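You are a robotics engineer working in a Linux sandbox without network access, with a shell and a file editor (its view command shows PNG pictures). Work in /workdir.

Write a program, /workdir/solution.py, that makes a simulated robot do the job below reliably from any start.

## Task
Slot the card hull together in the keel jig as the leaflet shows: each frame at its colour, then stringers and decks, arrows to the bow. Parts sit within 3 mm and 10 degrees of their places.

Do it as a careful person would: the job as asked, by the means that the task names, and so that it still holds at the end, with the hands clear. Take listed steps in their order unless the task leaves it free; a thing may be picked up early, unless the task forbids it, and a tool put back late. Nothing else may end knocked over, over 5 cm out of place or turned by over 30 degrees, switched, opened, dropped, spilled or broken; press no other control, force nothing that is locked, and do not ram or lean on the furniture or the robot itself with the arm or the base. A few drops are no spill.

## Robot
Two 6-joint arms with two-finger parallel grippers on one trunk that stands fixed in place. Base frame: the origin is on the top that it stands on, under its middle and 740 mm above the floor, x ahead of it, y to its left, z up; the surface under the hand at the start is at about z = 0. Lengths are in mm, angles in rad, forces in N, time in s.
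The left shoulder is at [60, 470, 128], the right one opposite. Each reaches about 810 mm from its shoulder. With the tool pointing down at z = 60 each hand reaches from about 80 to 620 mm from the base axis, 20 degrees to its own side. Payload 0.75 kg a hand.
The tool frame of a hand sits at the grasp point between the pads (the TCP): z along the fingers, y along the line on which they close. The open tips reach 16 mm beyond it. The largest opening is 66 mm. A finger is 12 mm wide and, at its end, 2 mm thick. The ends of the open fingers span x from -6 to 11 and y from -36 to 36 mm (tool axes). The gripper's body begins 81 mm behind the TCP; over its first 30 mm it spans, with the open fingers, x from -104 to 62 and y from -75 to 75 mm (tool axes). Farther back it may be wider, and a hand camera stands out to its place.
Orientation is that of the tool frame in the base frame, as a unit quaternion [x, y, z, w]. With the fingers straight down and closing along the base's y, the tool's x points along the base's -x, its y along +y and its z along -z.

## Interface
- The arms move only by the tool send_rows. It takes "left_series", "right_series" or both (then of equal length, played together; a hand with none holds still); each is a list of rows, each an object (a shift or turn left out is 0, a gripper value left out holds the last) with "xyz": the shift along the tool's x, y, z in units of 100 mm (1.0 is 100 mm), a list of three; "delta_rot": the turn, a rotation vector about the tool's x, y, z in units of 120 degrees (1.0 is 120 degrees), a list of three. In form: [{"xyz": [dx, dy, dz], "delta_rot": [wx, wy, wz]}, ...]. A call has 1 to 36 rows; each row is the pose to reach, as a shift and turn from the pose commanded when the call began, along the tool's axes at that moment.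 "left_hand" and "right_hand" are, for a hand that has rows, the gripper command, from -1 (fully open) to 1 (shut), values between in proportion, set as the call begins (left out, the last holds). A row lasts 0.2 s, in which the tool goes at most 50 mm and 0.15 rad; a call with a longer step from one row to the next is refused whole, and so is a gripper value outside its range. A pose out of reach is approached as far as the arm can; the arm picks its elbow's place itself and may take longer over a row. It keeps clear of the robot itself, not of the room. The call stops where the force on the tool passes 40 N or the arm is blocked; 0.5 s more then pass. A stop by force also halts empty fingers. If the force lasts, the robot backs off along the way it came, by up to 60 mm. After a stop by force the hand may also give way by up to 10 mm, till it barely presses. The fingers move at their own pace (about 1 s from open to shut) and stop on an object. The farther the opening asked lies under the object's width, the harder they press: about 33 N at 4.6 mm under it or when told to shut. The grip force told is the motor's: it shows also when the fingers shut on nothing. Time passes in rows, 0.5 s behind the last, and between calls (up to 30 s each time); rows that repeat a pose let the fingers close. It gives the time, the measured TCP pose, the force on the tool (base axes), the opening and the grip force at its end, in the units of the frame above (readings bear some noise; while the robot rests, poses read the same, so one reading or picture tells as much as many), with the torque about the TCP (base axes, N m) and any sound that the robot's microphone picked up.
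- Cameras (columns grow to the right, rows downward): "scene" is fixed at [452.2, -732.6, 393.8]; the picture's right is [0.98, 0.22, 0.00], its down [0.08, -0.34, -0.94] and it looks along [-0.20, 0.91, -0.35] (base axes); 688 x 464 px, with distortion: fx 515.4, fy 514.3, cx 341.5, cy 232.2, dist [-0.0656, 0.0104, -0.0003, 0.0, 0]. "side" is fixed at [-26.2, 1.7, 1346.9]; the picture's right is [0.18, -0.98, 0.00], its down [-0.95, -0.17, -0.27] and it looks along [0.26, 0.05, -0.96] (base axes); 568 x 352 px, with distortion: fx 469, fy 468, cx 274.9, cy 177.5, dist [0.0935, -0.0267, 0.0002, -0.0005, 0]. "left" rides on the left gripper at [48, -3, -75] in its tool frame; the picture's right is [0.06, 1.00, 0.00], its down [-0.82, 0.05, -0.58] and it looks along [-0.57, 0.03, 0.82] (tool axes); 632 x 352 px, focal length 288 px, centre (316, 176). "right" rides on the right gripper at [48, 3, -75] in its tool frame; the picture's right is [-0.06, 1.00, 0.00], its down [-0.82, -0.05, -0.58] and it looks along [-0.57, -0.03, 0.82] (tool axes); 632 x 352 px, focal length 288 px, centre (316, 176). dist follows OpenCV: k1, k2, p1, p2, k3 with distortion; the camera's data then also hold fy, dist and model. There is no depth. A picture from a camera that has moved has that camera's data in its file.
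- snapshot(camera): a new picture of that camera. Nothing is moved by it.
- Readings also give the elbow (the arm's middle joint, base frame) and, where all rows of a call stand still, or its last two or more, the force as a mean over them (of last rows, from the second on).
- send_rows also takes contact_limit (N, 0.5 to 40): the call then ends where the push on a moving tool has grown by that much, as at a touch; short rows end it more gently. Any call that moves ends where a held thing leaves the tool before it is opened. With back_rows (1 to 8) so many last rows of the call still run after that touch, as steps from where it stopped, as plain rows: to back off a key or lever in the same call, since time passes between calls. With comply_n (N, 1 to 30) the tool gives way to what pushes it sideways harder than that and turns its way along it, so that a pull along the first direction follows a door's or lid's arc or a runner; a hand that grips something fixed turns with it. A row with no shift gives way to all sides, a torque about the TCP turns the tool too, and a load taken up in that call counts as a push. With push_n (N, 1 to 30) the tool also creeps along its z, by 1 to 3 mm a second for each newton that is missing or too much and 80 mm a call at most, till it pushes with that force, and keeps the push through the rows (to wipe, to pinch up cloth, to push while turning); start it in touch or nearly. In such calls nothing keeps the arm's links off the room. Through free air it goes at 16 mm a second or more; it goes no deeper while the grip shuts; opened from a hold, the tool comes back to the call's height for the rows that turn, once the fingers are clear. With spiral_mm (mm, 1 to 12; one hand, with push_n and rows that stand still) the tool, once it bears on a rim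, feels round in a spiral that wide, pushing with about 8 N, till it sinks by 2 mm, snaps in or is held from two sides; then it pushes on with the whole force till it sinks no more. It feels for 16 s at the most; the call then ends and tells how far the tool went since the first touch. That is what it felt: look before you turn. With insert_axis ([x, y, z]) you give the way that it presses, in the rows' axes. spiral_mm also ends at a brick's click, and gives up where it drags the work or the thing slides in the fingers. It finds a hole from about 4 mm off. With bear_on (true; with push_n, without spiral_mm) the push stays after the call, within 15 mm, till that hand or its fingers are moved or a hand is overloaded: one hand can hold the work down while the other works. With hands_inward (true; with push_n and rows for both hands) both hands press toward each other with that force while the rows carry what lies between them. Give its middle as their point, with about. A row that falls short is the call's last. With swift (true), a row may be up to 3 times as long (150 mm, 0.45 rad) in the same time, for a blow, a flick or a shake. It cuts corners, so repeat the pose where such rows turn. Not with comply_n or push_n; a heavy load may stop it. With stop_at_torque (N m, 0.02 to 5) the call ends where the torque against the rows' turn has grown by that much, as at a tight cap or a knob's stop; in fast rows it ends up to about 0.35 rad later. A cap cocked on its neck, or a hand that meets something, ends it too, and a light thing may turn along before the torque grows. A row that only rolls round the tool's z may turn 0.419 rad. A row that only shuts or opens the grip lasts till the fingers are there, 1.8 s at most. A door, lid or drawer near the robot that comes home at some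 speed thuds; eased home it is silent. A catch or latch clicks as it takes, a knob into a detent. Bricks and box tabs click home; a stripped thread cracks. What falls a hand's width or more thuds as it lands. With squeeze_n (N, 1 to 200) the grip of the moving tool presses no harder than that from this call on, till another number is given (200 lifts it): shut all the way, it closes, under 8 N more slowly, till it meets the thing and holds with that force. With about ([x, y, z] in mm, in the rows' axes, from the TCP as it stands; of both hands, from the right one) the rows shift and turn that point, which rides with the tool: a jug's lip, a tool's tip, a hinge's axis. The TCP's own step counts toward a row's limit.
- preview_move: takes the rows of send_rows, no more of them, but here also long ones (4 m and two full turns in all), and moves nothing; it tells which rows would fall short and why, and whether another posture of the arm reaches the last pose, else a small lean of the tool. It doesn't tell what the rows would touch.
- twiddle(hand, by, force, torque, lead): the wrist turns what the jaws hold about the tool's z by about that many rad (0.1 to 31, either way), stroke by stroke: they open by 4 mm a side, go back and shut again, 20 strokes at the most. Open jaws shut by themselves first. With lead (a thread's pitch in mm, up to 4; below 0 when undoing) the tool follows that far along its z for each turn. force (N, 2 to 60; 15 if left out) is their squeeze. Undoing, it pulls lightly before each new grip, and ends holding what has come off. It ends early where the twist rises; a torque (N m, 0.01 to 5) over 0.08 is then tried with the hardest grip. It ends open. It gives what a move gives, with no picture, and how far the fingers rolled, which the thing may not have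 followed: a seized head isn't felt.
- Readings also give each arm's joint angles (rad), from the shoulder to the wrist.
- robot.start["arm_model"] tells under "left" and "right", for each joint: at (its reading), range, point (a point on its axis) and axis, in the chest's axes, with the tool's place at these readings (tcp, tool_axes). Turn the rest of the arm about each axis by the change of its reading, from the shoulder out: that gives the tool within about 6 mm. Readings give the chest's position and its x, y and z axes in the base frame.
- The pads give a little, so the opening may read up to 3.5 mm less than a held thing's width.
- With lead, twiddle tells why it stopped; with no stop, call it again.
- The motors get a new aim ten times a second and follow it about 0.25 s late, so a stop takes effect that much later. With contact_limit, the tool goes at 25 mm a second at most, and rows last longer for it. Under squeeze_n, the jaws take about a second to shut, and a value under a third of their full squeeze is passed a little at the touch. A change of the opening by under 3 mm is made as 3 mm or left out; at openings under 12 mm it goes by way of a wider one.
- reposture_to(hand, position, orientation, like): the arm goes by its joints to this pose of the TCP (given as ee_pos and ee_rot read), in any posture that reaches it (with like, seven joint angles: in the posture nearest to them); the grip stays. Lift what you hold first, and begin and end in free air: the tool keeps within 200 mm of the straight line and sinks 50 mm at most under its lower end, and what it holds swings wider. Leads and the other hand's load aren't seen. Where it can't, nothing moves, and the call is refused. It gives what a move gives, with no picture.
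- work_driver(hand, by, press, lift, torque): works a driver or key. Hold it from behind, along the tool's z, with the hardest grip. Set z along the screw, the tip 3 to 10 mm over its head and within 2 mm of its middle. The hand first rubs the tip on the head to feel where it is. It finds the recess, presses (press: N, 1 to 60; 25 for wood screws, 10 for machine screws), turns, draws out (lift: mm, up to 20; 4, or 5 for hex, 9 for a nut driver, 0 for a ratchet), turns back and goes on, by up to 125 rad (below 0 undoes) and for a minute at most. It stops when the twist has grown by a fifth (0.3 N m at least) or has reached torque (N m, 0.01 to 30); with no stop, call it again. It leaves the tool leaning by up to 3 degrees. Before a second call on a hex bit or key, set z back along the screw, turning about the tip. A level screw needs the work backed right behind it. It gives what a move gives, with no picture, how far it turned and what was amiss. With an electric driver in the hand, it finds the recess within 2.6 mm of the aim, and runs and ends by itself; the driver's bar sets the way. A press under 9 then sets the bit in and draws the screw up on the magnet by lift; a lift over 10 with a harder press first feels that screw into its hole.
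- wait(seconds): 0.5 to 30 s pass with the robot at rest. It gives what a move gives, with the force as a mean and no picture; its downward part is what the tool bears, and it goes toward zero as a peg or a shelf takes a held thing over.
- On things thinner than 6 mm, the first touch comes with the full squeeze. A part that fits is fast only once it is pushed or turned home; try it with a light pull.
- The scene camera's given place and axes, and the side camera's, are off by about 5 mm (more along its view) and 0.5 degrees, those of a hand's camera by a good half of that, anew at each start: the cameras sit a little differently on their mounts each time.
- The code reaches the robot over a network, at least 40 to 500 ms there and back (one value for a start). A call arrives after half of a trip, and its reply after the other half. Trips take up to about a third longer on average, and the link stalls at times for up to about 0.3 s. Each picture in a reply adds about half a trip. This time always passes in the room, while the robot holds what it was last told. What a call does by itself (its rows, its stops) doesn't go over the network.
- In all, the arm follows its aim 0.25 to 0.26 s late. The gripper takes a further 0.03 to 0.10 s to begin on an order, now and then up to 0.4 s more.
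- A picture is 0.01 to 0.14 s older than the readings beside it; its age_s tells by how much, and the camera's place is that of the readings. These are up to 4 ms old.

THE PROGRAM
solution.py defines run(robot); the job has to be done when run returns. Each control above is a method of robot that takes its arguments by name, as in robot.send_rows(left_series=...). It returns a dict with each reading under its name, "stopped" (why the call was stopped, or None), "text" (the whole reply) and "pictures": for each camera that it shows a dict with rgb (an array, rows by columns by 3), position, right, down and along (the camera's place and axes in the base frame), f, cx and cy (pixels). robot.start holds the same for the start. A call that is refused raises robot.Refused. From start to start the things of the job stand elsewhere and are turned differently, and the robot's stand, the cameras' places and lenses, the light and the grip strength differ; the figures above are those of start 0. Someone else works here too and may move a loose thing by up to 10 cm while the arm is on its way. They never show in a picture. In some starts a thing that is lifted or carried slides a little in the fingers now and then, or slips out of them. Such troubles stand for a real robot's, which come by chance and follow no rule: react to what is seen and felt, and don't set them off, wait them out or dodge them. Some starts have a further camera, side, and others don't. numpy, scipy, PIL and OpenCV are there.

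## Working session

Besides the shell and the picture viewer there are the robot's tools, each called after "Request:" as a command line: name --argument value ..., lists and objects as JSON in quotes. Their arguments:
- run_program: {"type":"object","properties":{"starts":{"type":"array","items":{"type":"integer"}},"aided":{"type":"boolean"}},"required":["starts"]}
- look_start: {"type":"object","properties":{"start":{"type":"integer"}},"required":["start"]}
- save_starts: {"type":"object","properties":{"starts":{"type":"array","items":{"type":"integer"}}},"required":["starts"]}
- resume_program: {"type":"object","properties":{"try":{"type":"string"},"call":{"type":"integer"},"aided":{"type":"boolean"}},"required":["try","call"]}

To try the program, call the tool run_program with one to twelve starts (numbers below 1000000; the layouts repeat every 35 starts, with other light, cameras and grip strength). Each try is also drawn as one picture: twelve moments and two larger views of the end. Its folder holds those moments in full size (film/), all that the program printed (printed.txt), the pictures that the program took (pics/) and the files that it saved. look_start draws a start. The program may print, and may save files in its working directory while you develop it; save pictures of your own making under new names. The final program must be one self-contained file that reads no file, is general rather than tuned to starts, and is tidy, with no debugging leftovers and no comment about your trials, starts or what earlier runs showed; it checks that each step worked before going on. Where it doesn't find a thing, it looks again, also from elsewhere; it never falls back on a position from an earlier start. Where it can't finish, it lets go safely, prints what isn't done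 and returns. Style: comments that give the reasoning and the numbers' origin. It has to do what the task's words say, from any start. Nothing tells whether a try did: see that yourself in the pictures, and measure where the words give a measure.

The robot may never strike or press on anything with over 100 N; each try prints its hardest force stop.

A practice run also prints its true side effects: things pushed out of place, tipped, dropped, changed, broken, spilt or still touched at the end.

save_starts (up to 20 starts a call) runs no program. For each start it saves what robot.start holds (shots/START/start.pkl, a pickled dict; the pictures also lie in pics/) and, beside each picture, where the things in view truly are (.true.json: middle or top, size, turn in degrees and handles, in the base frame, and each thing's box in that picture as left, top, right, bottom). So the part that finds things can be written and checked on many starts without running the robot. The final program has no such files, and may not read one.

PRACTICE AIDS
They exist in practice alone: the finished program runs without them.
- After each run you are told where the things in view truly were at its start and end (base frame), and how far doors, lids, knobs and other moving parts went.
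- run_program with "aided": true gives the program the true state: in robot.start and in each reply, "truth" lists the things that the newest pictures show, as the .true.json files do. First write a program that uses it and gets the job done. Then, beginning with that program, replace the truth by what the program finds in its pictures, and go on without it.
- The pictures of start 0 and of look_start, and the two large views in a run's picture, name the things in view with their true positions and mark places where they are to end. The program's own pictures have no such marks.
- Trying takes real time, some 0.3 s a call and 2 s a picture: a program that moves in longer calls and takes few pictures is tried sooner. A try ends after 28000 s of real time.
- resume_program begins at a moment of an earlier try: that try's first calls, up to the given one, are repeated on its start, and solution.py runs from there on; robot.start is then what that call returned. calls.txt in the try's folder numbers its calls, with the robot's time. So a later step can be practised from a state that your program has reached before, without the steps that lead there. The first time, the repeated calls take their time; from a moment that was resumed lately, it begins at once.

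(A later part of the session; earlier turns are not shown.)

View /workdir/v/a.png

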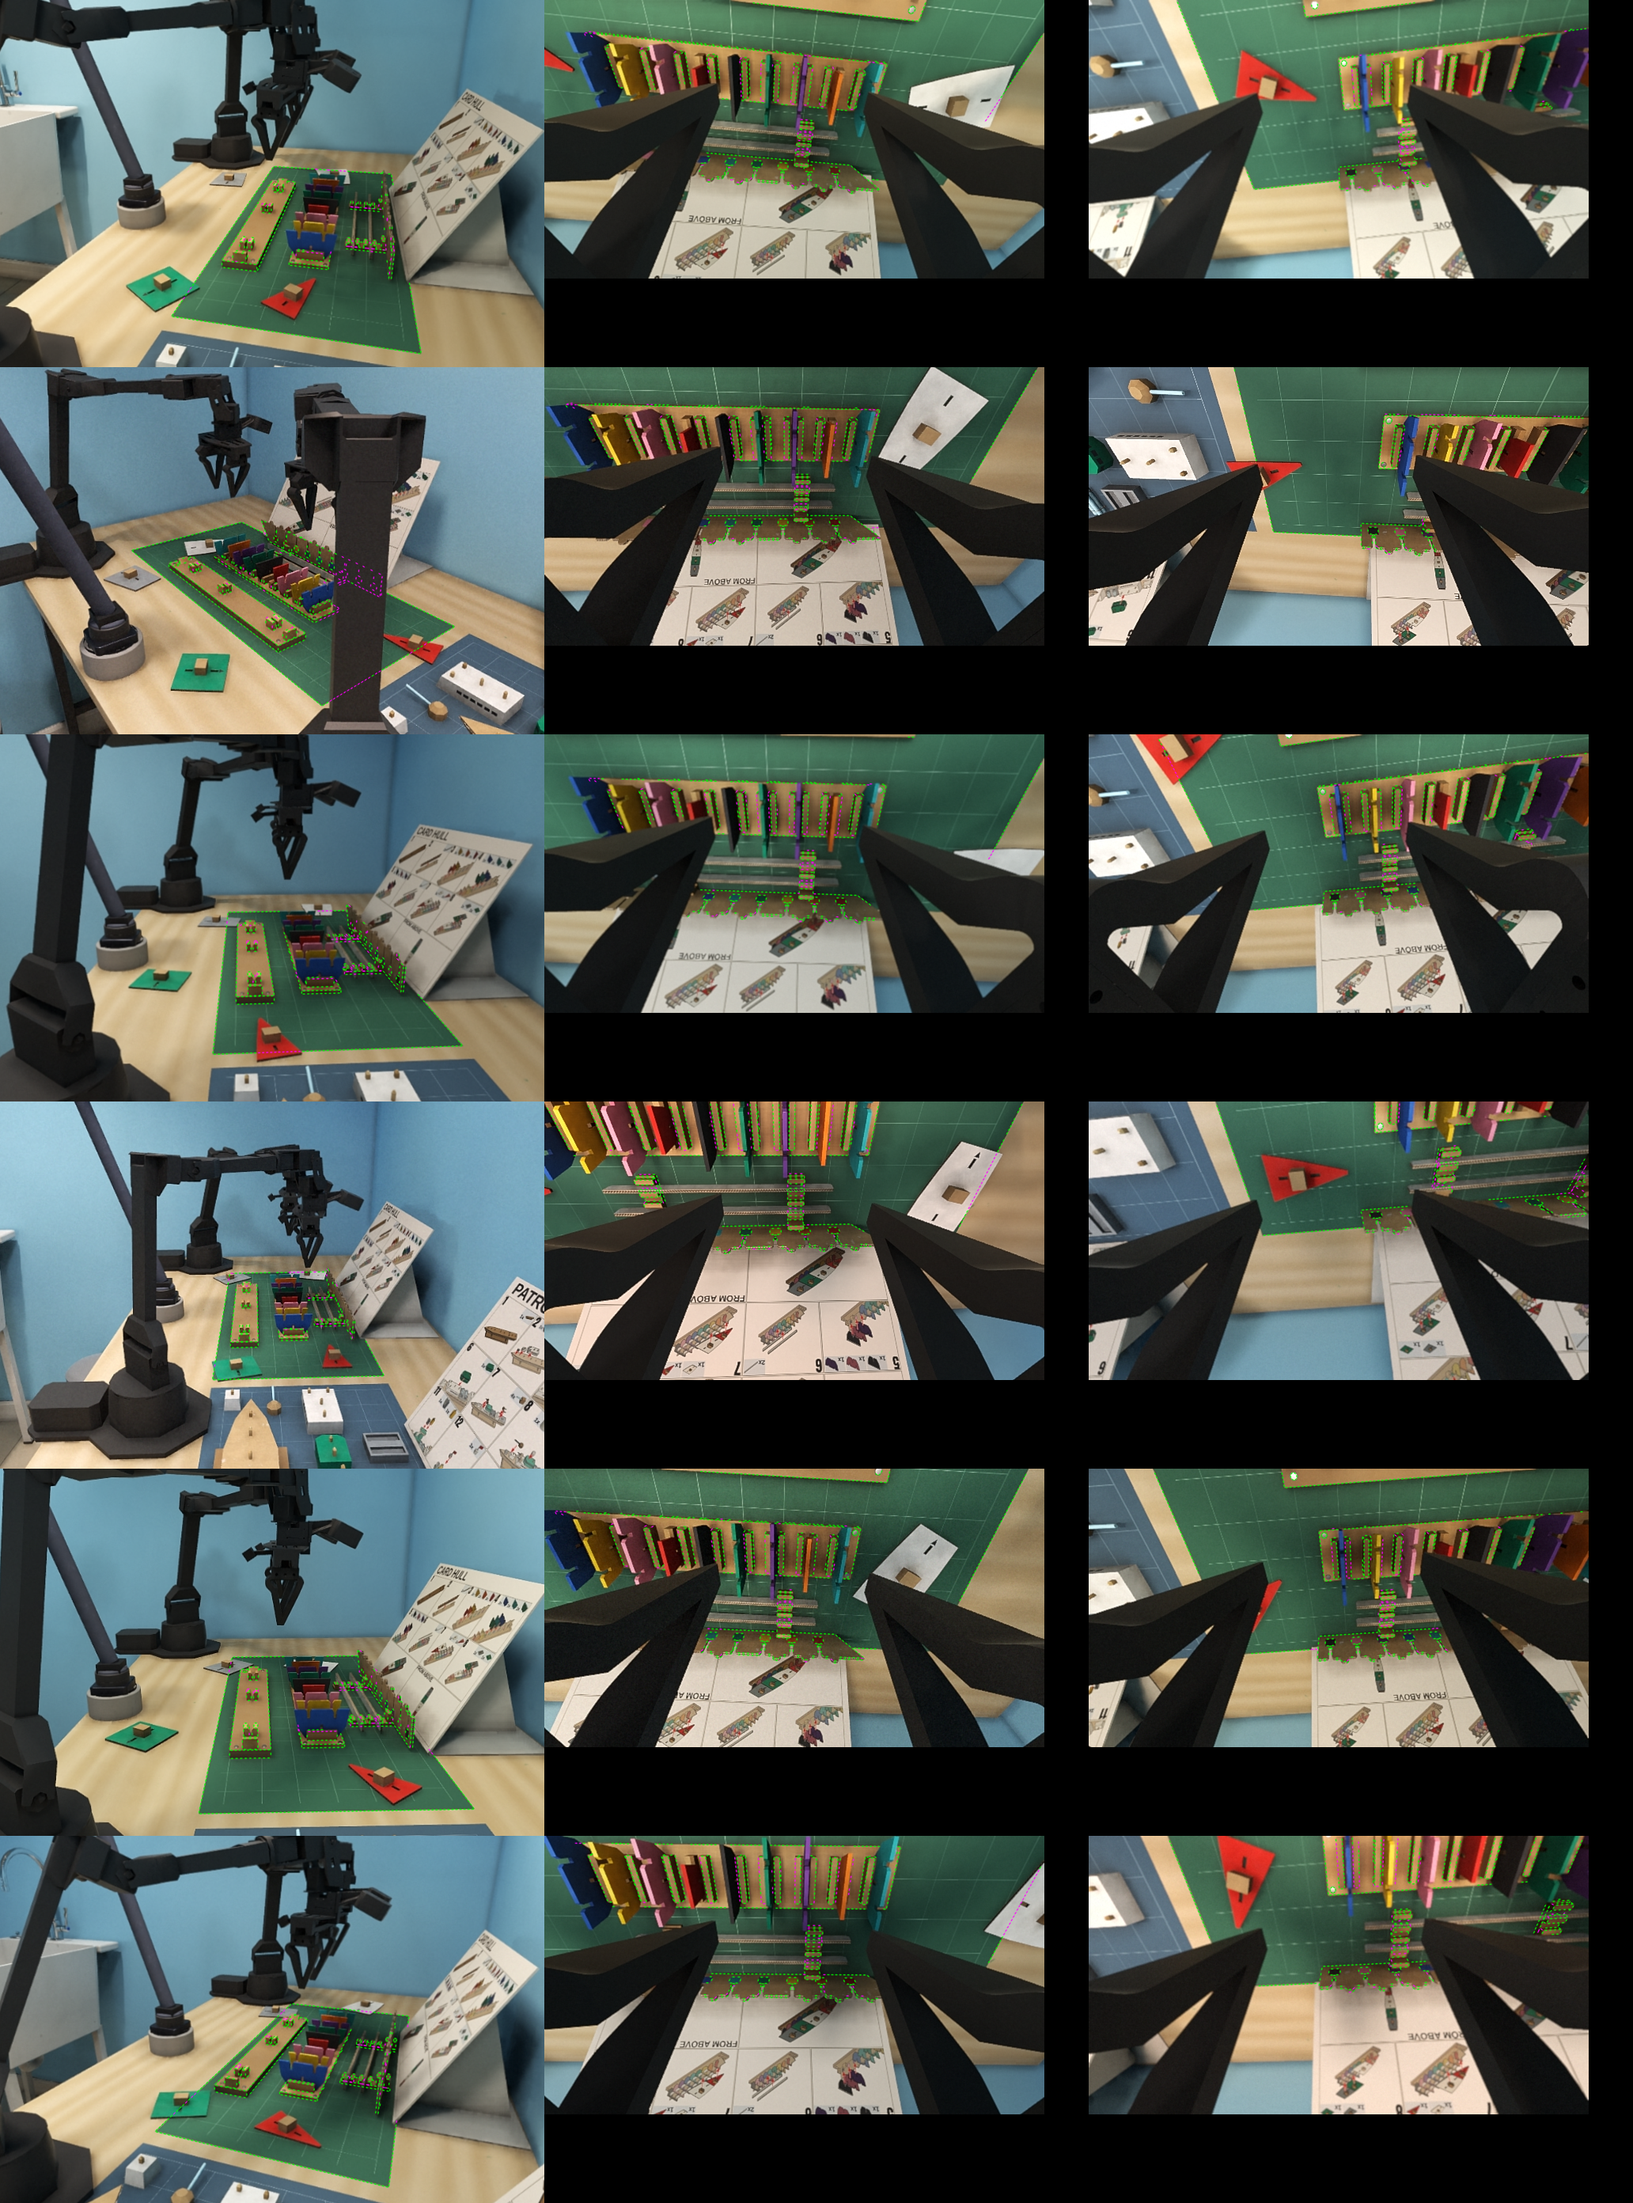

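```bash
cd /workdir; cat build.sh; wc -l src/*.py; cat src/a_head.py src/b_models.py
```

```text
#!/bin/sh
cat /workdir/src/[a-z]_*.py > /workdir/dev/hull.py
   99 src/a_head.py
  194 src/b_models.py
  159 src/c_view.py
  225 src/d_world.py
  127 src/e_hand.py
  804 total
"""Slots the card hull together in the keel jig.

The slots are 0.6 mm wider than the card, while the hands lie millimetres and degrees from where
they are read. So nothing is done by readings alone. Models of the bench and the parts are laid over
the hand cameras' pictures, edge on edge, and one Kalman filter keeps what that tells about the arms
and the parts. While one hand sets a part in, the other watches from the side.

Lengths are in mm and angles in rad unless degrees are named. Poses are 4 x 4 matrices. The bench
frame has its origin on the table under the middle of the frame rack, y to the bow and z up.
"""
import itertools

import cv2
import numpy as np
from numpy.linalg import inv, norm, solve
from scipy.optimize import linear_sum_assignment
from scipy.spatial import ConvexHull


# ---------------------------------------------------------------- poses

UP = np.array([0.0, 0.0, 1.0])
DOWN = np.diag([-1.0, 1.0, -1.0])  # the tool with its fingers straight down


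def skew(v):
    return np.array([[0, -v[2], v[1]], [v[2], 0, -v[0]], [-v[1], v[0], 0]], float)


def rotation(vector):
    return cv2.Rodrigues(np.asarray(vector, float))[0]


def rotation_vector(matrix):
    q = quaternion(matrix)
    return q[:3] * 2 * np.arctan2(norm(q[:3]), q[3]) / max(norm(q[:3]), 1e-12)


def quaternion(m):
    """[x, y, z, w] with w >= 0, taken from the best conditioned row of the outer product."""
    trace = m[0, 0] + m[1, 1] + m[2, 2]
    outer = np.empty((4, 4))
    outer[:3, :3] = m + m.T + (1 - trace) * np.eye(3)
    outer[3] = outer[:, 3] = m[2, 1] - m[1, 2], m[0, 2] - m[2, 0], m[1, 0] - m[0, 1], 1 + trace
    q = outer[outer.diagonal().argmax()]
    return q / norm(q) * (1 if q[3] >= 0 else -1)


def from_quaternion(q):
    q = np.asarray(q, float) / norm(q)
    s = skew(q[:3])
    return np.eye(3) + 2 * q[3] * s + 2 * s @ s


def pose(turn=np.eye(3), at=(0, 0, 0)):
    m = np.eye(4)
    m[:3, :3], m[:3, 3] = turn, at
    return m


def shift(x=0.0, y=0.0, z=0.0):
    return pose(at=(x, y, z))


def turn(x=0.0, y=0.0, z=0.0):
    """The pose that turns by a rotation vector given in degrees."""
    return pose(rotation(np.radians([x, y, z])))


def nudge(twist):
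    """The pose that shifts by twist[:3] and turns by twist[3:]."""
    return pose(rotation(twist[3:]), twist[:3])


def difference(a, b):
    """The shift and turn that lead from pose a to pose b, in the axes that both are given in."""
    return np.r_[b[:3, 3] - a[:3, 3], rotation_vector(b[:3, :3] @ a[:3, :3].T)]


def adjoint(m):
    """Carries a twist from the axes of pose m to the axes that m is given in."""
    a = np.zeros((6, 6))
    a[:3, :3] = a[3:, 3:] = m[:3, :3]
    a[:3, 3:] = skew(m[:3, 3]) @ m[:3, :3]
    return a


def carry(m, points):
    return np.asarray(points) @ m[:3, :3].T + m[:3, 3]


def heading(m):
    """The turn of a pose about the vertical, in degrees; a lean does not count."""
    return np.degrees(np.arctan2(m[1, 0] - m[0, 1], m[0, 0] + m[1, 1]))


def spread(shifts, degrees):
    """Standard deviations of a pose: along x, y, z and about x, y, z."""
    return np.r_[np.broadcast_to(shifts, 3), np.radians(np.broadcast_to(degrees, 3))]


# ---------------------------------------------------------------- models

# Colours as the hand cameras give them in plain light. They need only be roughly right.
# 'none' stands for whatever hides things and has no colour to rely on.
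PAINT = dict(none=(128, 128, 128), table=(235, 205, 150), mat=(62, 115, 80), wood=(200, 150, 90),
             block=(205, 160, 95), card=(150, 120, 75), flute=(170, 140, 100), grey=(140, 135, 120),
             steel=(200, 195, 185), red=(200, 30, 20), orange=(225, 110, 30), yellow=(225, 185, 40),
             green=(25, 125, 80), teal=(30, 145, 150), blue=(35, 70, 170), purple=(105, 50, 140),
             pink=(225, 135, 160), black=(45, 42, 40), white=(225, 220, 210), lawn=(35, 170, 105),
             slate=(135, 135, 130), ink=(30, 30, 30))

# The kit's dimensions, here and in the functions below, are measured from close pictures of it,
# to about 0.2 mm. All card is 4 thick and all slots are 4.6 wide, most with a mouth 2.5 wider a side.
# Frames in the leaflet's order, bow to stern: half-widths at the top, 20 up, and at the foot.
FRAMES = dict(red=(21, 17.2, 10), orange=(32, 26, 17), yellow=(39, 32.5, 20), green=(44, 37.4, 23),
              teal=(46, 40, 25), blue=(46, 40.6, 26.7), purple=(45, 39.9, 27), pink=(42, 37.2, 25),
              black=(38, 33.3, 22))
UNSLOTTED = ('red', 'orange', 'black')  # the stringers end between orange and black
STATIONS = {colour: 145 - 42 * i for i, colour in enumerate(FRAMES)}  # slots along the keel
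TABS = (166, 124, 82, -2, -44, -86, -128, -170)
# Decks in the leaflet's order: colour, half-widths along it, its two slots, its place along the keel.
DECKS = dict(bow=('red', [(31.5, -52), (2, 52)], (10, -32), 156),
             fore=('white', [(46, -62), (44.3, -21), (39.2, 21), (32.3, 62)], (42, -42), 40),
             middle=('lawn', [(45, -41), (46, 0), (46, 41)], (21, -21), -65),
             stern=('slate', [(36.1, -51), (38, -32), (42, 10), (45, 51)], (31, -11), -159))
JIG_X = -118
KEEL_SEAT = shift(JIG_X, 5, 14)
KEEL_REST = shift(138, 5, 6)
STRINGER_RESTS = (shift(74, 0, 6), shift(106, 0, 6))
RACK_SLOTS = [shift(0, y, 6) for y in range(-160, 161, 40)]


class Shape:
    """Flat faces with a paint each, and the edges at which they meet."""

    def __init__(self):
        self.faces, self.paints, self.normals, self.lifts, self.edges = [], [], [], [], []

    def face(self, points, paint, normal, lift=0.0):
        self.faces.append(np.asarray(points, float))
        self.paints.append(paint)
        self.normals.append(normal)
        self.lifts.append(lift)  # a print is drawn this far over what it is printed on
        return len(self.faces) - 1

    def prism(self, outline, axis, low, high, paint, rim=None):
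        outline = np.array(outline, float)
        ahead = np.roll(outline, -1, 0)
        sense = np.sign(np.sum(outline[:, 0] * ahead[:, 1] - outline[:, 1] * ahead[:, 0]))
        a, b = np.insert(outline, axis, low, 1), np.insert(outline, axis, high, 1)
        foot, top = self.face(a, paint, -np.eye(3)[axis]), self.face(b, paint, np.eye(3)[axis])
        for i, d in enumerate(ahead - outline):
            j = (i + 1) % len(outline)
            normal = np.insert(sense * np.array([d[1], -d[0]]) / norm(d), axis, 0)
            side = self.face([a[i], a[j], b[j], b[i]], rim or paint, normal)
            self.edges += [(a[i], a[j], foot, side), (b[i], b[j], top, side), (a[j], b[j], side, top + 1 + j)]
        return self

    def box(self, x, y, z, paint):
        return self.prism(rectangle(x, y), 2, *z, paint)

    def mark(self, outline, axis, at, paint, facing=1, lift=0.3):
        points = np.insert(np.array(outline, float), axis, at, 1)
        face = self.face(points, paint, facing * np.eye(3)[axis], lift)
        self.edges += [(points[i - 1], points[i], face, face) for i in range(len(points))]
        return self

    def screen(self, points):
        """A convex body that only hides what lies behind it."""
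        points = np.array(points, float)
        hull = ConvexHull(points)
        for corners, plane in zip(hull.simplices, hull.equations):
            self.face(points[corners], 'none', plane[:3])
        return self

    def done(self):
        self.corners = np.vstack(self.faces)
        self.cuts = np.cumsum([0] + [len(face) for face in self.faces])
        self.normals, self.lifts = np.array(self.normals, float), np.array(self.lifts)
        self.colours = np.log(np.array([PAINT[paint] for paint in self.paints]) + 10.0)
        self.starts, self.ends = (np.array([e[k] for e in self.edges]).reshape(-1, 3) for k in (0, 1))
        self.between = np.array([e[2:] for e in self.edges], int).reshape(-1, 2)
        return self


def rectangle(x, y):
    return [(x[0], y[0]), (x[1], y[0]), (x[1], y[1]), (x[0], y[1])]


def mirrored(half):
    return half + [(-across, along) for across, along in half[::-1]]


def notch(middle, top, depth):
    """A slot with its mouth, as part of an outline that runs towards lower numbers."""
    return [(middle + x, top - z) for x, z in mirrored([(4.8, 0), (2.3, 4), (2.3, depth)])]


def bench_shape():
    shape = Shape()

    def cheeks(axis, middle, span, foot, top):
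        for side in (-1, 1):
            outline = [(2.3, foot), (11.5, foot), (11.5, top), (5.3, top), (2.3, top - 3.5)]
            shape.prism([(middle + side * x, z) for x, z in outline], axis, *span, 'block')

    def screw(x, y, z):
        corners = np.arange(6) * np.pi / 3
        shape.mark(np.c_[x + 3.8 * np.cos(corners), y + 3.8 * np.sin(corners)], 2, z + 0.5, 'steel')

    shape.face(np.insert(rectangle((-900, 900), (-900, 900)), 2, 0, 1), 'table', UP, -0.3)
    shape.mark(rectangle((-180, 170), (-360, 360)), 2, 0, 'mat', lift=0)
    shape.screen([(x, y, z) for x, z in ((160, 0), (310, 260), (310, 0)) for y in (-200, 200)])  # leaflet
    # The jig: a board with three pairs of cheeks, a stop at each end and the arrow to the bow.
    shape.box((JIG_X - 32, JIG_X + 32), (-218, 202), (0, 14), 'wood')
    for y in (-165, 3, 129):
        cheeks(1, JIG_X, (y - 10, y + 10), 14, 31)
    for stop in ([(-215.7, 14), (-205.6, 14), (-205.6, 28), (-209.6, 32), (-215.7, 32)],
                 [(179.7, 14), (191.7, 14), (191.7, 24), (186.6, 24)]):
        shape.prism(stop, 0, JIG_X - 12, JIG_X + 12, 'block')
    shape.mark([(JIG_X - 28, 176), (JIG_X - 14, 176), (JIG_X - 21, 191)], 2, 14, 'red', lift=0.1)
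    # The rack of the frames, and the two rests of the stringers and the keel.
    shape.box((-35, 35), (-186, 186), (0, 6), 'wood')
    for slot in RACK_SLOTS:
        cheeks(0, slot[1, 3], (-25, 25), 6, 22)
    for side in (-1, 1):
        for x, y, z in ((JIG_X + 22 * side, -206, 14), (JIG_X + 22 * side, 190, 14),
                        (29 * side, -180, 6), (29 * side, 180, 6)):
            screw(x, y, z)
        span = (95 * side - 11, 95 * side + 11)
        shape.box((60, 152), span, (0, 6), 'wood')
        for x, top in ((74, 13), (106, 13), (138, 24)):
            cheeks(1, x, span, 6, top)
    return shape.done()


# Each part has its origin in the middle of its lower edge or face, and the bench's axes when seated.

def keel_shape():
    shape, outline = Shape(), [(-210, 0), (174, 0), (210, 52)]
    for colour, y in STATIONS.items():
        if y + 21 in TABS:
            outline += [(y + 21 + d, z) for d, z in mirrored([(6, 52), (6, 55.5), (3.5, 60)])]
        outline += notch(y, 52, 26)
        for side in (-1, 1):
            shape.mark(rectangle((y - 8, y + 8), (8.5, 24.5)), 0, 2 * side, colour, side)
    return shape.prism(outline + [(-210, 52)], 0, -2, 2, 'card', 'flute').done()


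def frame_shape(colour):
    top, waist, foot = FRAMES[colour]
    half = [(2.3, 24), (2.3, 4), (4.8, 0), (foot, 0), (waist, 20), (top, 50)]
    if colour not in UNSLOTTED:
        half += notch(22, 50, 16)
    return Shape().prism(mirrored(half), 1, -2, 2, colour).done()


def stringer_shape():
    return Shape().prism(mirrored([(139.5, 0), (142.5, 3), (142.5, 16)]), 0, -2, 2, 'grey', 'flute').done()


def deck_shape(name):
    paint, side, slots, _ = DECKS[name]
    shape = Shape().prism(mirrored(side), 2, 0, 4, paint, 'card' if paint == 'white' else None)
    for y in slots:
        shape.mark(rectangle((-2.3, 2.3), (y - 6.3, y + 6.3)), 2, 4, 'none')
    if name != 'bow':  # the bow deck's own point is its arrow
        shape.mark([(-3.7, slots[0] + 8.3), (3.7, slots[0] + 8.3), (0, slots[0] + 16)], 2, 4, 'ink')
    knob = np.mean(slots)
    return shape.box((-12, 12), (knob - 9, knob + 9), (4, 19), 'block').done()


# The middle of the fingertips in the tool frame, and three straight edges of a finger that its own
# camera sees in outline (y counts from the pad). Both are measured from the hand cameras' pictures.
TIP = np.array([3.3, 0.0, 15.8])
FINGER_EDGES = (((17.4, 21.5, -29), (9.2, 4.5, 11)), ((6, 0, 15.84), (0, 0, 15.84)),
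                ((-2.2, 0.2, 14), (-19, 4.9, -33)))


def finger_shape(side):
    """A finger, grown by 1 mm so that no edge is sought right at its rim."""
    wedge = [(x, y, 17) for x in (-2.5, 9.2) for y in (-0.8, 3.2)]
    knee = [(21.2, 5, -43), (21.2, 28.5, -43), (-24.5, 5, -44), (-24.5, 28.5, -44)]
    root = [(x, y, z) for x, z in ((24, -43), (32, -52), (32, -66), (-32, -66), (-25, -44)) for y in (5, 42)]
    flip = (1, side, 1)
    return Shape().screen(np.multiply(wedge + knee, flip)).screen(np.multiply(root, flip)).done()


def gripper_shape():
    """The gripper's body and wrist, as the other cameras see them."""
    return Shape().screen(list(itertools.product((-104, 62), (-75, 75), (-81, -130)))).screen(
        list(itertools.product((-40, 40), (-40, 40), (-130, -240)))).done()
```

```bash
cd /workdir; cat src/c_view.py
```

```text
# ---------------------------------------------------------------- pictures

NEAR = 8.0  # nothing nearer to a camera is drawn
# From the logarithms of red, green and blue to brightness and two hues. A shadow changes only the first.
HUES = np.array([[1, 1, 1], [1, -1, 0], [1, 1, -2]]) / np.sqrt([[3], [2], [6]])


def cut_near(corners):
    kept = []
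    for a, b in zip(corners, np.roll(corners, -1, 0)):
        if a[2] >= NEAR:
            kept.append(a)
        if (a[2] >= NEAR) != (b[2] >= NEAR):
            kept.append(a + (b - a) * (NEAR - a[2]) / (b[2] - a[2]))
    return np.array(kept)


def sample(image, pixels):
    return cv2.remap(image, pixels.astype(np.float32), None, cv2.INTER_LINEAR, borderMode=cv2.BORDER_REPLICATE)


class Picture:
    """A picture freed from its lens's distortion."""

    def __init__(self, data):
        self.focal, self.centre = data['f'], np.array([data['cx'], data['cy']]) - 0.5
        self.read = pose(from_quaternion(quaternion(np.array([data['right'], data['down'], data['along']]).T)),
                         data['position'])
        self.rgb = np.ascontiguousarray(data['rgb'])
        if data.get('dist') is not None:
            lens, ideal = (np.array([[self.focal, 0, self.centre[0]], [0, fy, self.centre[1]], [0, 0, 1]])
                           for fy in (data.get('fy', self.focal), self.focal))
            self.rgb = cv2.undistort(self.rgb, lens, np.array(data['dist'], float), None, ideal)
        self.size = np.array(self.rgb.shape[1::-1])
        self.smooth = cv2.GaussianBlur(self.rgb.astype(np.float32), (0, 0), 0.6)
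        self.hues = (np.log(self.smooth + 10) @ HUES.T).astype(np.float32)

    def pixels(self, points):
        return self.focal * points[..., :2] / np.maximum(points[..., 2:], NEAR) + self.centre

    def slopes(self, points, normals):
        """How far the pictures of points move along the normals under a twist in the camera's axes."""
        j = self.focal / points[:, 2:] * np.c_[normals, -np.sum(normals * points[:, :2], 1) / points[:, 2]]
        return np.c_[j, np.cross(points, j)]

    def steps(self, pixels, normals, expected, reach):
        """The four likeliest steps of colour within reach along each normal: offsets and weights.

        expected holds the step that the model predicts, or zeros where it can't tell.
        """
        t = np.arange(-reach - 1, reach + 1.01, 0.5)
        line = pixels[:, None] + t[:, None] * normals[:, None]
        beside = (normals[:, ::-1] * (1.2, -1.2))[:, None]
        colour = sum(sample(self.smooth, line + k * beside) for k in (-1, 0, 1)) / 3
        rise = colour[:, 4:] - colour[:, :-4]
        # Hue counts for more than brightness, which shadows change too.
        relative = rise / (cv2.blur(colour, (9, 1))[:, 2:-2] + 10) @ HUES.T * (0.5, 1.5, 1.5)
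        expected = expected * (0.3, 1.5, 1.5)
        size, wanted = norm(relative, axis=2), norm(expected, axis=1, keepdims=True)
        likeness = np.einsum('nsk,nk->ns', relative, expected) / np.maximum(size * wanted, 1e-9)
        weight = np.where(wanted > 0.2, np.clip(1.2 * likeness + 0.3, 0, 1), 0.5) * size**2 / (size**2 + 0.12**2)
        height = norm(rise @ HUES.T * (0.7, 1.3, 1.3), axis=2)
        a, b, c = height[:, :-2], height[:, 1:-1], height[:, 2:]
        weight = np.where((b >= a) & (b > c), weight[:, 1:-1], 0)
        offset = t[3:-3] + np.clip(0.25 * (a - c) / np.minimum(a - 2 * b + c, -1e-9), -0.5, 0.5)
        best = np.argsort(-weight, 1)[:, :4]
        return np.take_along_axis(offset, best, 1), np.take_along_axis(weight, best, 1)


def match(offsets, weights, width):
    """Shares each model edge out among the steps near it. Gives where it is drawn to, and how firmly."""
    share = weights * np.exp(-0.5 * (offsets / width) ** 2)
    total = share.sum(1)
    return (share * offsets).sum(1) / np.maximum(total, 1e-9), total / (total + 0.15)


class Drawing:
    """What a camera would see of some shapes: the face and its nearness (1 / depth) at each pixel."""

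    def __init__(self, picture, camera, items):
        self.picture = picture
        self.items = [(shape, inv(camera) @ place) for shape, place in items]
        self.firsts = np.cumsum([0] + [len(shape.faces) for shape, _ in items])
        self.face = np.full(picture.size[::-1], -1, np.int32)
        self.near = np.zeros(picture.size[::-1], np.float32)
        for first, (shape, place) in zip(self.firsts, self.items):
            self.draw(first, shape, place)
        # The last entry of each table stands for the pixels that show nothing.
        shade = [np.log(0.72 + 0.28 * np.clip(shape.normals @ place[2, :3], -0.3, 1)) for shape, place in items]
        self.hues = np.vstack([s.colours + light[:, None] for (s, _), light in zip(items, shade)] + [(0, 0, 0)]) @ HUES.T
        self.paints = np.array([paint for shape, _ in items for paint in shape.paints] + ['none'])
        self.owner = np.r_[np.repeat(np.arange(len(items)), np.diff(self.firsts)), -1]

    def draw(self, first, shape, place):
        picture, heads = self.picture, shape.cuts[:-1]
        corners, normals = carry(place, shape.corners), shape.normals @ place[:3, :3].T
        planes, pixels = np.sum(normals * corners[heads], 1), picture.pixels(corners)
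        nearest, farthest = np.minimum.reduceat(corners[:, 2], heads), np.maximum.reduceat(corners[:, 2], heads)
        inside = ((np.maximum.reduceat(pixels, heads) > 0) & (np.minimum.reduceat(pixels, heads) < picture.size)).all(1)
        xs, ys = (((np.arange(n) - c) / picture.focal).astype(np.float32) for n, c in zip(picture.size, picture.centre))
        for k in np.flatnonzero((planes < -0.5) & (farthest > NEAR) & (inside | (nearest < NEAR))):
            own = slice(*shape.cuts[k:k + 2])
            outline = pixels[own] if nearest[k] >= NEAR else picture.pixels(cut_near(corners[own]))
            x0, y0 = np.maximum(outline.min(0), 0).astype(int)
            x1, y1 = np.minimum(outline.max(0) + 2, picture.size).astype(int)
            if x1 <= x0 or y1 <= y0:
                continue
            mask = np.zeros((y1 - y0, x1 - x0), np.uint8)
            cv2.fillPoly(mask, [np.round((outline - (x0, y0)) * 16).astype(np.int32)], 1, shift=4)
            a, b, c = (normals[k] / (planes[k] + shape.lifts[k])).tolist()
            near = np.minimum(a * xs[x0:x1] + (b * ys[y0:y1, None] + c), 1 / max(float(nearest[k]) - 2, NEAR))
            mask = mask.view(bool) & (near > self.near[y0:y1, x0:x1])
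            np.copyto(self.near[y0:y1, x0:x1], near, where=mask)
            self.face[y0:y1, x0:x1][mask] = first + k

    def surface(self, pitch):
        """Pixels on a grid that show a known paint: their faces, and their points in the camera's axes."""
        rows, columns = np.nonzero((self.paints != 'none')[self.face[::pitch, ::pitch]])
        rows, columns = rows * pitch, columns * pitch
        rays = np.c_[(np.c_[columns, rows] - self.picture.centre) / self.picture.focal, np.ones(len(rows))]
        return self.face[rows, columns], rays / self.near[rows, columns, None]

    def edges(self, index, pitch=5.0):
        """Points on the visible edges of one item: in its own axes, as pixels, with the edges' normals
        in the picture, the steps of colour to expect there and the number of points on the same edge."""
        (shape, place), picture = self.items[index], self.picture
        a, b = carry(place, shape.starts), carry(place, shape.ends)
        normals = shape.normals[shape.between]
        facing = np.sum(normals @ place[:3, :3].T * a[:, None], 2) < 0
        marked = (np.sum(normals[:, 0] * normals[:, 1], 1) < 0.8) | (shape.between[:, 0] == shape.between[:, 1])
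        shown = np.flatnonzero(((facing[:, 0] != facing[:, 1]) | (facing[:, 0] & marked))
                               & (np.maximum(a[:, 2], b[:, 2]) > NEAR))
        a, b = a[shown], b[shown]
        depth = b[:, 2:] - a[:, 2:]
        cut = a + (b - a) * (NEAR - a[:, 2:]) / np.where(np.abs(depth) < 1e-9, 1e-9, depth)
        a, b = np.where(a[:, 2:] < NEAR, cut, a), np.where(b[:, 2:] < NEAR, cut, b)
        start, run = picture.pixels(a), picture.pixels(b) - picture.pixels(a)
        length = norm(run, axis=1)
        count = np.where(length < 3.5, 0, np.maximum(1, (length - 2) // pitch)).astype(int)
        i = np.repeat(np.arange(len(shown)), count)
        along = (np.arange(len(i)) - np.repeat(np.cumsum(count) - count, count) + 0.5) / count[i]
        pixels = start[i] + run[i] * along[:, None]
        inside = ((pixels > 3) & (pixels < picture.size - 4)).all(1)
        i, along, pixels = i[inside], along[inside], pixels[inside]
        across = run[i, ::-1] * (-1, 1) / length[i, None]
        along = along / b[i, 2] / (along / b[i, 2] + (1 - along) / a[i, 2])  # from the picture into space
        points = a[i] + (b - a)[i] * along[:, None]
        # An edge shows if one of its own faces lies beside it, and nothing nearer on the other side.
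        sides = [tuple(np.round(pixels + k * across).astype(int).T[::-1]) for k in (-1.6, 1.6)]
        left, right = (self.face[side] for side in sides)
        own = [(shape.between[shown[i]] + self.firsts[index] == face[:, None]).any(1) for face in (left, right)]
        behind = [self.near[side] < 1 / (0.97 * points[:, 2] - 2) for side in sides]
        seen = (left != right) & (own[0] | own[1]) & (own[0] | behind[0]) & (own[1] | behind[1])
        told = (self.paints[left] != 'none') & (self.paints[right] != 'none') & (self.paints[left] != self.paints[right])
        expected = (self.hues[right] - self.hues[left]) * told[:, None]
        fellows = np.bincount(i[seen], minlength=len(shown))[i]
        return [v[seen] for v in (carry(inv(place), points), pixels, across, expected, fellows)]
```

```bash
cd /workdir; cat src/d_world.py
```

```text
# ---------------------------------------------------------------- the filter

class Body:
    """A shape whose pose the filter keeps: on the bench or, while it has a holder, in that hand."""

    def __init__(self, world, name, shape):
        self.world, self.name, self.shape = world, name, shape
        self.index = world.reserve(np.ones(6))
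        self.anchor = self.holder = None  # no anchor: its place isn't known
        self.support = self.points = 0    # the share of its edge points that the last picture bore out

    def put(self, anchor, doubt, holder=None):
        self.anchor, self.holder = anchor, holder
        self.world.forget(self.index, doubt)

    def own(self):
        return self.anchor @ nudge(self.world.x[self.index])

    def locate(self):
        """Its pose on the bench, and the twist that each of the filter's states gives that."""
        frame, slopes = self.holder.locate() if self.holder else (np.eye(4), self.world.blank())
        place = frame @ self.own()
        slopes[:, self.index] = adjoint(place)
        return place, slopes

    @property
    def place(self):
        return self.locate()[0]


class FixedCamera:
    def __init__(self, world, picture):
        self.world, self.read = world, picture.read
        self.index = world.reserve(spread((5, 5, 10), 0.5))  # as far off as the task says

    def camera(self):
        base, slopes = self.world.base()
        place = base @ self.read @ nudge(self.world.x[self.index])
        slopes[:, self.index] = adjoint(place)
        return place, slopes


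def climb(score, covariance, random, counts, keep=25):
    """The best twist under a Gaussian prior, by drawing ever closer round the best draws.

    score(twists, stage) rates many twists at once; it should judge more sharply at later stages.
    """
    values, axes = np.linalg.eigh(covariance)
    scale = axes * np.sqrt(np.maximum(values, 0))
    best, scatter = np.zeros((1, 6)), 1.3 * np.eye(6)
    for stage, count in enumerate(counts):
        draws = best[random.integers(len(best), size=count)] + random.normal(size=(count, 6)) @ scatter
        draws[:len(best)] = best
        marks = score(draws @ scale.T, stage) - 0.003 * np.sum(draws**2, 1)
        best = draws[np.argsort(-marks)[:keep]]
        scatter = 0.5 * np.linalg.cholesky(np.cov(best.T) + 1e-5 * np.eye(6)).T
    return scale @ best[0]


class World:
    """What is known of the bench, the arms and the parts: one state x with its covariance."""

    def __init__(self):
        self.x, self.covariance = np.zeros(0), np.zeros((0, 0))
        self.random = np.random.default_rng(0)
        self.hands, self.parts = [], []
        # The search for the bench starts in the middle of what both arms reach, and is wide.
        self.stand, self.index = shift(350, 50), self.reserve(spread((60, 80, 1), (0.15, 0.15, 4)))
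        self.bench = Body(self, 'bench', bench_shape())
        self.bench.put(np.eye(4), np.full(6, 1e-5))

    def reserve(self, doubt):
        first, count = len(self.x), len(doubt)
        self.x, self.covariance = np.pad(self.x, (0, count)), np.pad(self.covariance, (0, count))
        index = np.arange(first, first + count)
        self.forget(index, doubt)
        return index

    def forget(self, index, doubt, kept=0.0):
        """Lets states fade to zero, where they have the given doubt; kept is the share that stays."""
        self.x[index] *= kept
        self.covariance[index] *= kept
        self.covariance[:, index] *= kept
        self.unsettle(index, doubt * np.sqrt(1 - kept**2))

    def unsettle(self, index, doubt):
        self.covariance[index, index] += doubt**2

    def blank(self):
        return np.zeros((6, len(self.x)))

    def base(self):
        """The robot's base in the bench frame, and its slopes."""
        slopes = self.blank()
        slopes[:, self.index] = -np.eye(6)
        return inv(self.stand @ nudge(self.x[self.index])), slopes

    def bodies(self):
        return [self.bench] + [part for part in self.parts if part.anchor is not None]

    def draw(self, picture, viewer):
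        screens = [item for hand in self.hands for item in hand.screens(hand is not viewer)]
        return Drawing(picture, viewer.camera()[0], [(body.shape, body.place) for body in self.bodies()] + screens)

    def relative(self, body, camera):
        """A body's pose in a camera's axes, and the slopes of that."""
        (place, slopes), back = body.locate(), inv(camera[0])
        return back @ place, adjoint(back) @ (slopes - camera[1])

    def jump(self, slopes, twist, covariance):
        """Takes the least unlikely step of the state that brings about a twist."""
        gain = covariance @ slopes.T
        self.x += gain @ solve(slopes @ gain + 1e-10 * np.eye(6), twist)

    def lock(self, picture, viewer):
        """Brings the model roughly onto a picture that it is far from, by the hues of whole faces."""
        camera = viewer.camera()
        drawing = Drawing(picture, camera[0], [(body.shape, body.place) for body in self.bodies()])
        faces, points = drawing.surface(4)
        # The table's far reaches are left out: the model knows nothing of what stands there.
        near = (np.abs(carry(camera[0], points)[:, :2] + (25, 0)) < (215, 400)).all(1)
        chosen = self.random.permutation(np.flatnonzero(near))[:700]
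        if len(chosen) < 100:
            return
        points, wanted = points[chosen].astype(np.float32), (drawing.hues[faces[chosen]] * (0.3, 1, 1)).astype(np.float32)
        screens = [item for hand in self.hands for item in hand.screens(hand is not viewer)]
        free = (Drawing(picture, camera[0], screens).face < 0).astype(np.float32)[..., None]
        free[[0, -1]] = free[:, [0, -1]] = 0
        blurs = (7, 5, 3.5, 2.5, 2, 1.5, 1.5)
        layers = {b: cv2.GaussianBlur(np.dstack([picture.hues * np.float32((0.3, 1, 1)) * free, free]), (0, 0), b)
                  for b in set(blurs)}

        def likeness(twists, stage):
            v, w = (part[:, None].astype(np.float32) for part in (twists[:, :3], twists[:, 3:]))
            step = v + np.cross(w, points)
            seen = sample(layers[blurs[stage]], picture.pixels(points + step + np.cross(w, step) / 2))
            weight = seen[..., 3:]
            seen, total = seen[..., :3] / np.maximum(weight, 0.05), weight.sum(1, keepdims=True) + 1
            a, b = (c - np.sum(weight * c, 1, keepdims=True) / total for c in (seen, wanted))
            ab, aa, bb = (np.sum(weight * c, (1, 2)) for c in (a * b, a * a, b * b))
            return ab / np.sqrt(aa * bb + 1e-6) * np.minimum(1, total.ravel() / 250)

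        slopes = self.relative(self.bench, camera)[1]
        twist = climb(likeness, slopes @ self.covariance @ slopes.T, self.random, (1500, 600, 400, 400, 300, 300, 300))
        self.jump(slopes, twist, self.covariance)

    def measure(self, picture, viewer, bodies, covariance, widest):
        """Seeks steps of colour across the model's edges, each body's as far as it is in doubt."""
        drawing, camera, found = self.draw(picture, viewer), viewer.camera(), []
        for index, body in enumerate(self.bodies()):
            if body in bodies and len(edges := drawing.edges(index)) and len(edges[0]):
                points, pixels, normals, expected, fellows = edges
                place, slopes = self.relative(body, camera)
                rows = picture.slopes(carry(place, points), normals)
                doubt = np.sqrt(np.sum(rows @ (slopes @ covariance @ slopes.T) * rows, 1))
                reach = int(np.clip(3 * np.percentile(doubt, 80) + 3, 3, widest))
                offsets, weights = picture.steps(pixels, normals, expected, reach)
                # Points on one edge share its error in the model, so many count little more than a few.
                found.append(dict(body=body, points=points, pixels=pixels, normals=normals, offsets=offsets,
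                                  weights=weights, worth=1 / (1 + fellows / 10), rows=rows, slopes=slopes, doubt=doubt))
        return found

    def search(self, found, covariance):
        """Moves the bodies together to where most of their edges meet a step, whatever lies between."""
        rows, offsets, weights, worth, doubt = (np.concatenate([f[key] for f in found]).astype(np.float32)
                                                for key in ('rows', 'offsets', 'weights', 'worth', 'doubt'))
        if len(rows) < 8:
            return
        some = self.random.choice(len(rows), min(len(rows), 250), replace=False, p=worth / worth.sum())
        rows, offsets, weights = rows[some], offsets[some].T, weights[some].T
        widths = np.geomspace(np.clip(0.5 * np.median(doubt), 1, 3), 0.8, 5).tolist()

        def met(twists, stage):
            moved = twists.astype(np.float32) @ rows.T
            return np.max([w / (1 + ((o - moved) / widths[stage]) ** 2) for o, w in zip(offsets, weights)], 0).mean(1)

        slopes = found[0]['slopes']
        self.jump(slopes, climb(met, slopes @ covariance @ slopes.T, self.random, (1200, 500, 300, 300, 300)), covariance)

    def refine(self, picture, viewer, found, prior, widths):
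        """Gauss-Newton steps on the edges and the prior. Gives the covariance that results."""
        known = information = inv(self.covariance)
        for width in widths:
            camera, information, pull = viewer.camera(), known.copy(), known @ (prior - self.x)
            for f in found:
                place, slopes = self.relative(f['body'], camera)
                points = carry(place, f['points'])
                gone = np.sum((picture.pixels(points) - f['pixels']) * f['normals'], 1)
                miss, firm = match(f['offsets'] - gone[:, None], f['weights'], width)
                f['body'].support, f['body'].points = np.average(firm, weights=f['worth']), len(firm)
                rows = picture.slopes(points, f['normals'])
                weighted = rows.T * firm * f['worth'] / width**2
                information += slopes.T @ (weighted @ rows) @ slopes
                pull += slopes.T @ (weighted @ miss)
            self.x += solve(information, pull)
        return inv(information)

    def see(self, picture, viewer, doubtful=(), far=False):
        """Takes a picture in; tells if it fitted. The doubtful bodies are sought once the rest is in place."""
        prior, bodies = self.x.copy(), self.bodies()
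        for body in bodies:
            body.support = body.points = 0
        steady = [body for body in bodies if body not in doubtful and body.holder in (None, )]
        covariance = self.covariance
        if far:
            self.lock(picture, viewer)
            slopes = self.relative(self.bench, viewer.camera())[1]
            covariance = inv(inv(covariance) + slopes.T @ np.diag(spread(6, 1) ** -2) @ slopes)
        found = self.measure(picture, viewer, steady, covariance, 14)
        if found:
            self.search(found, covariance)
            if far:
                found = self.measure(picture, viewer, steady, covariance, 5)
            covariance = self.refine(picture, viewer, found, prior, (1.5, 1.5, 1, 1))
        for f in self.measure(picture, viewer, doubtful, covariance, 24) if doubtful else ():
            self.search([f], covariance)
        self.found = self.measure(picture, viewer, bodies, covariance, 4)
        covariance = self.refine(picture, viewer, self.found, prior, (1.5, 1.2, 1, 0.8, 0.8, 0.8))
        if self.bench.points > 30 and self.bench.support < 0.35:
            self.x = prior
            return False
        self.covariance = (covariance + covariance.T) / 2
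        return True
```

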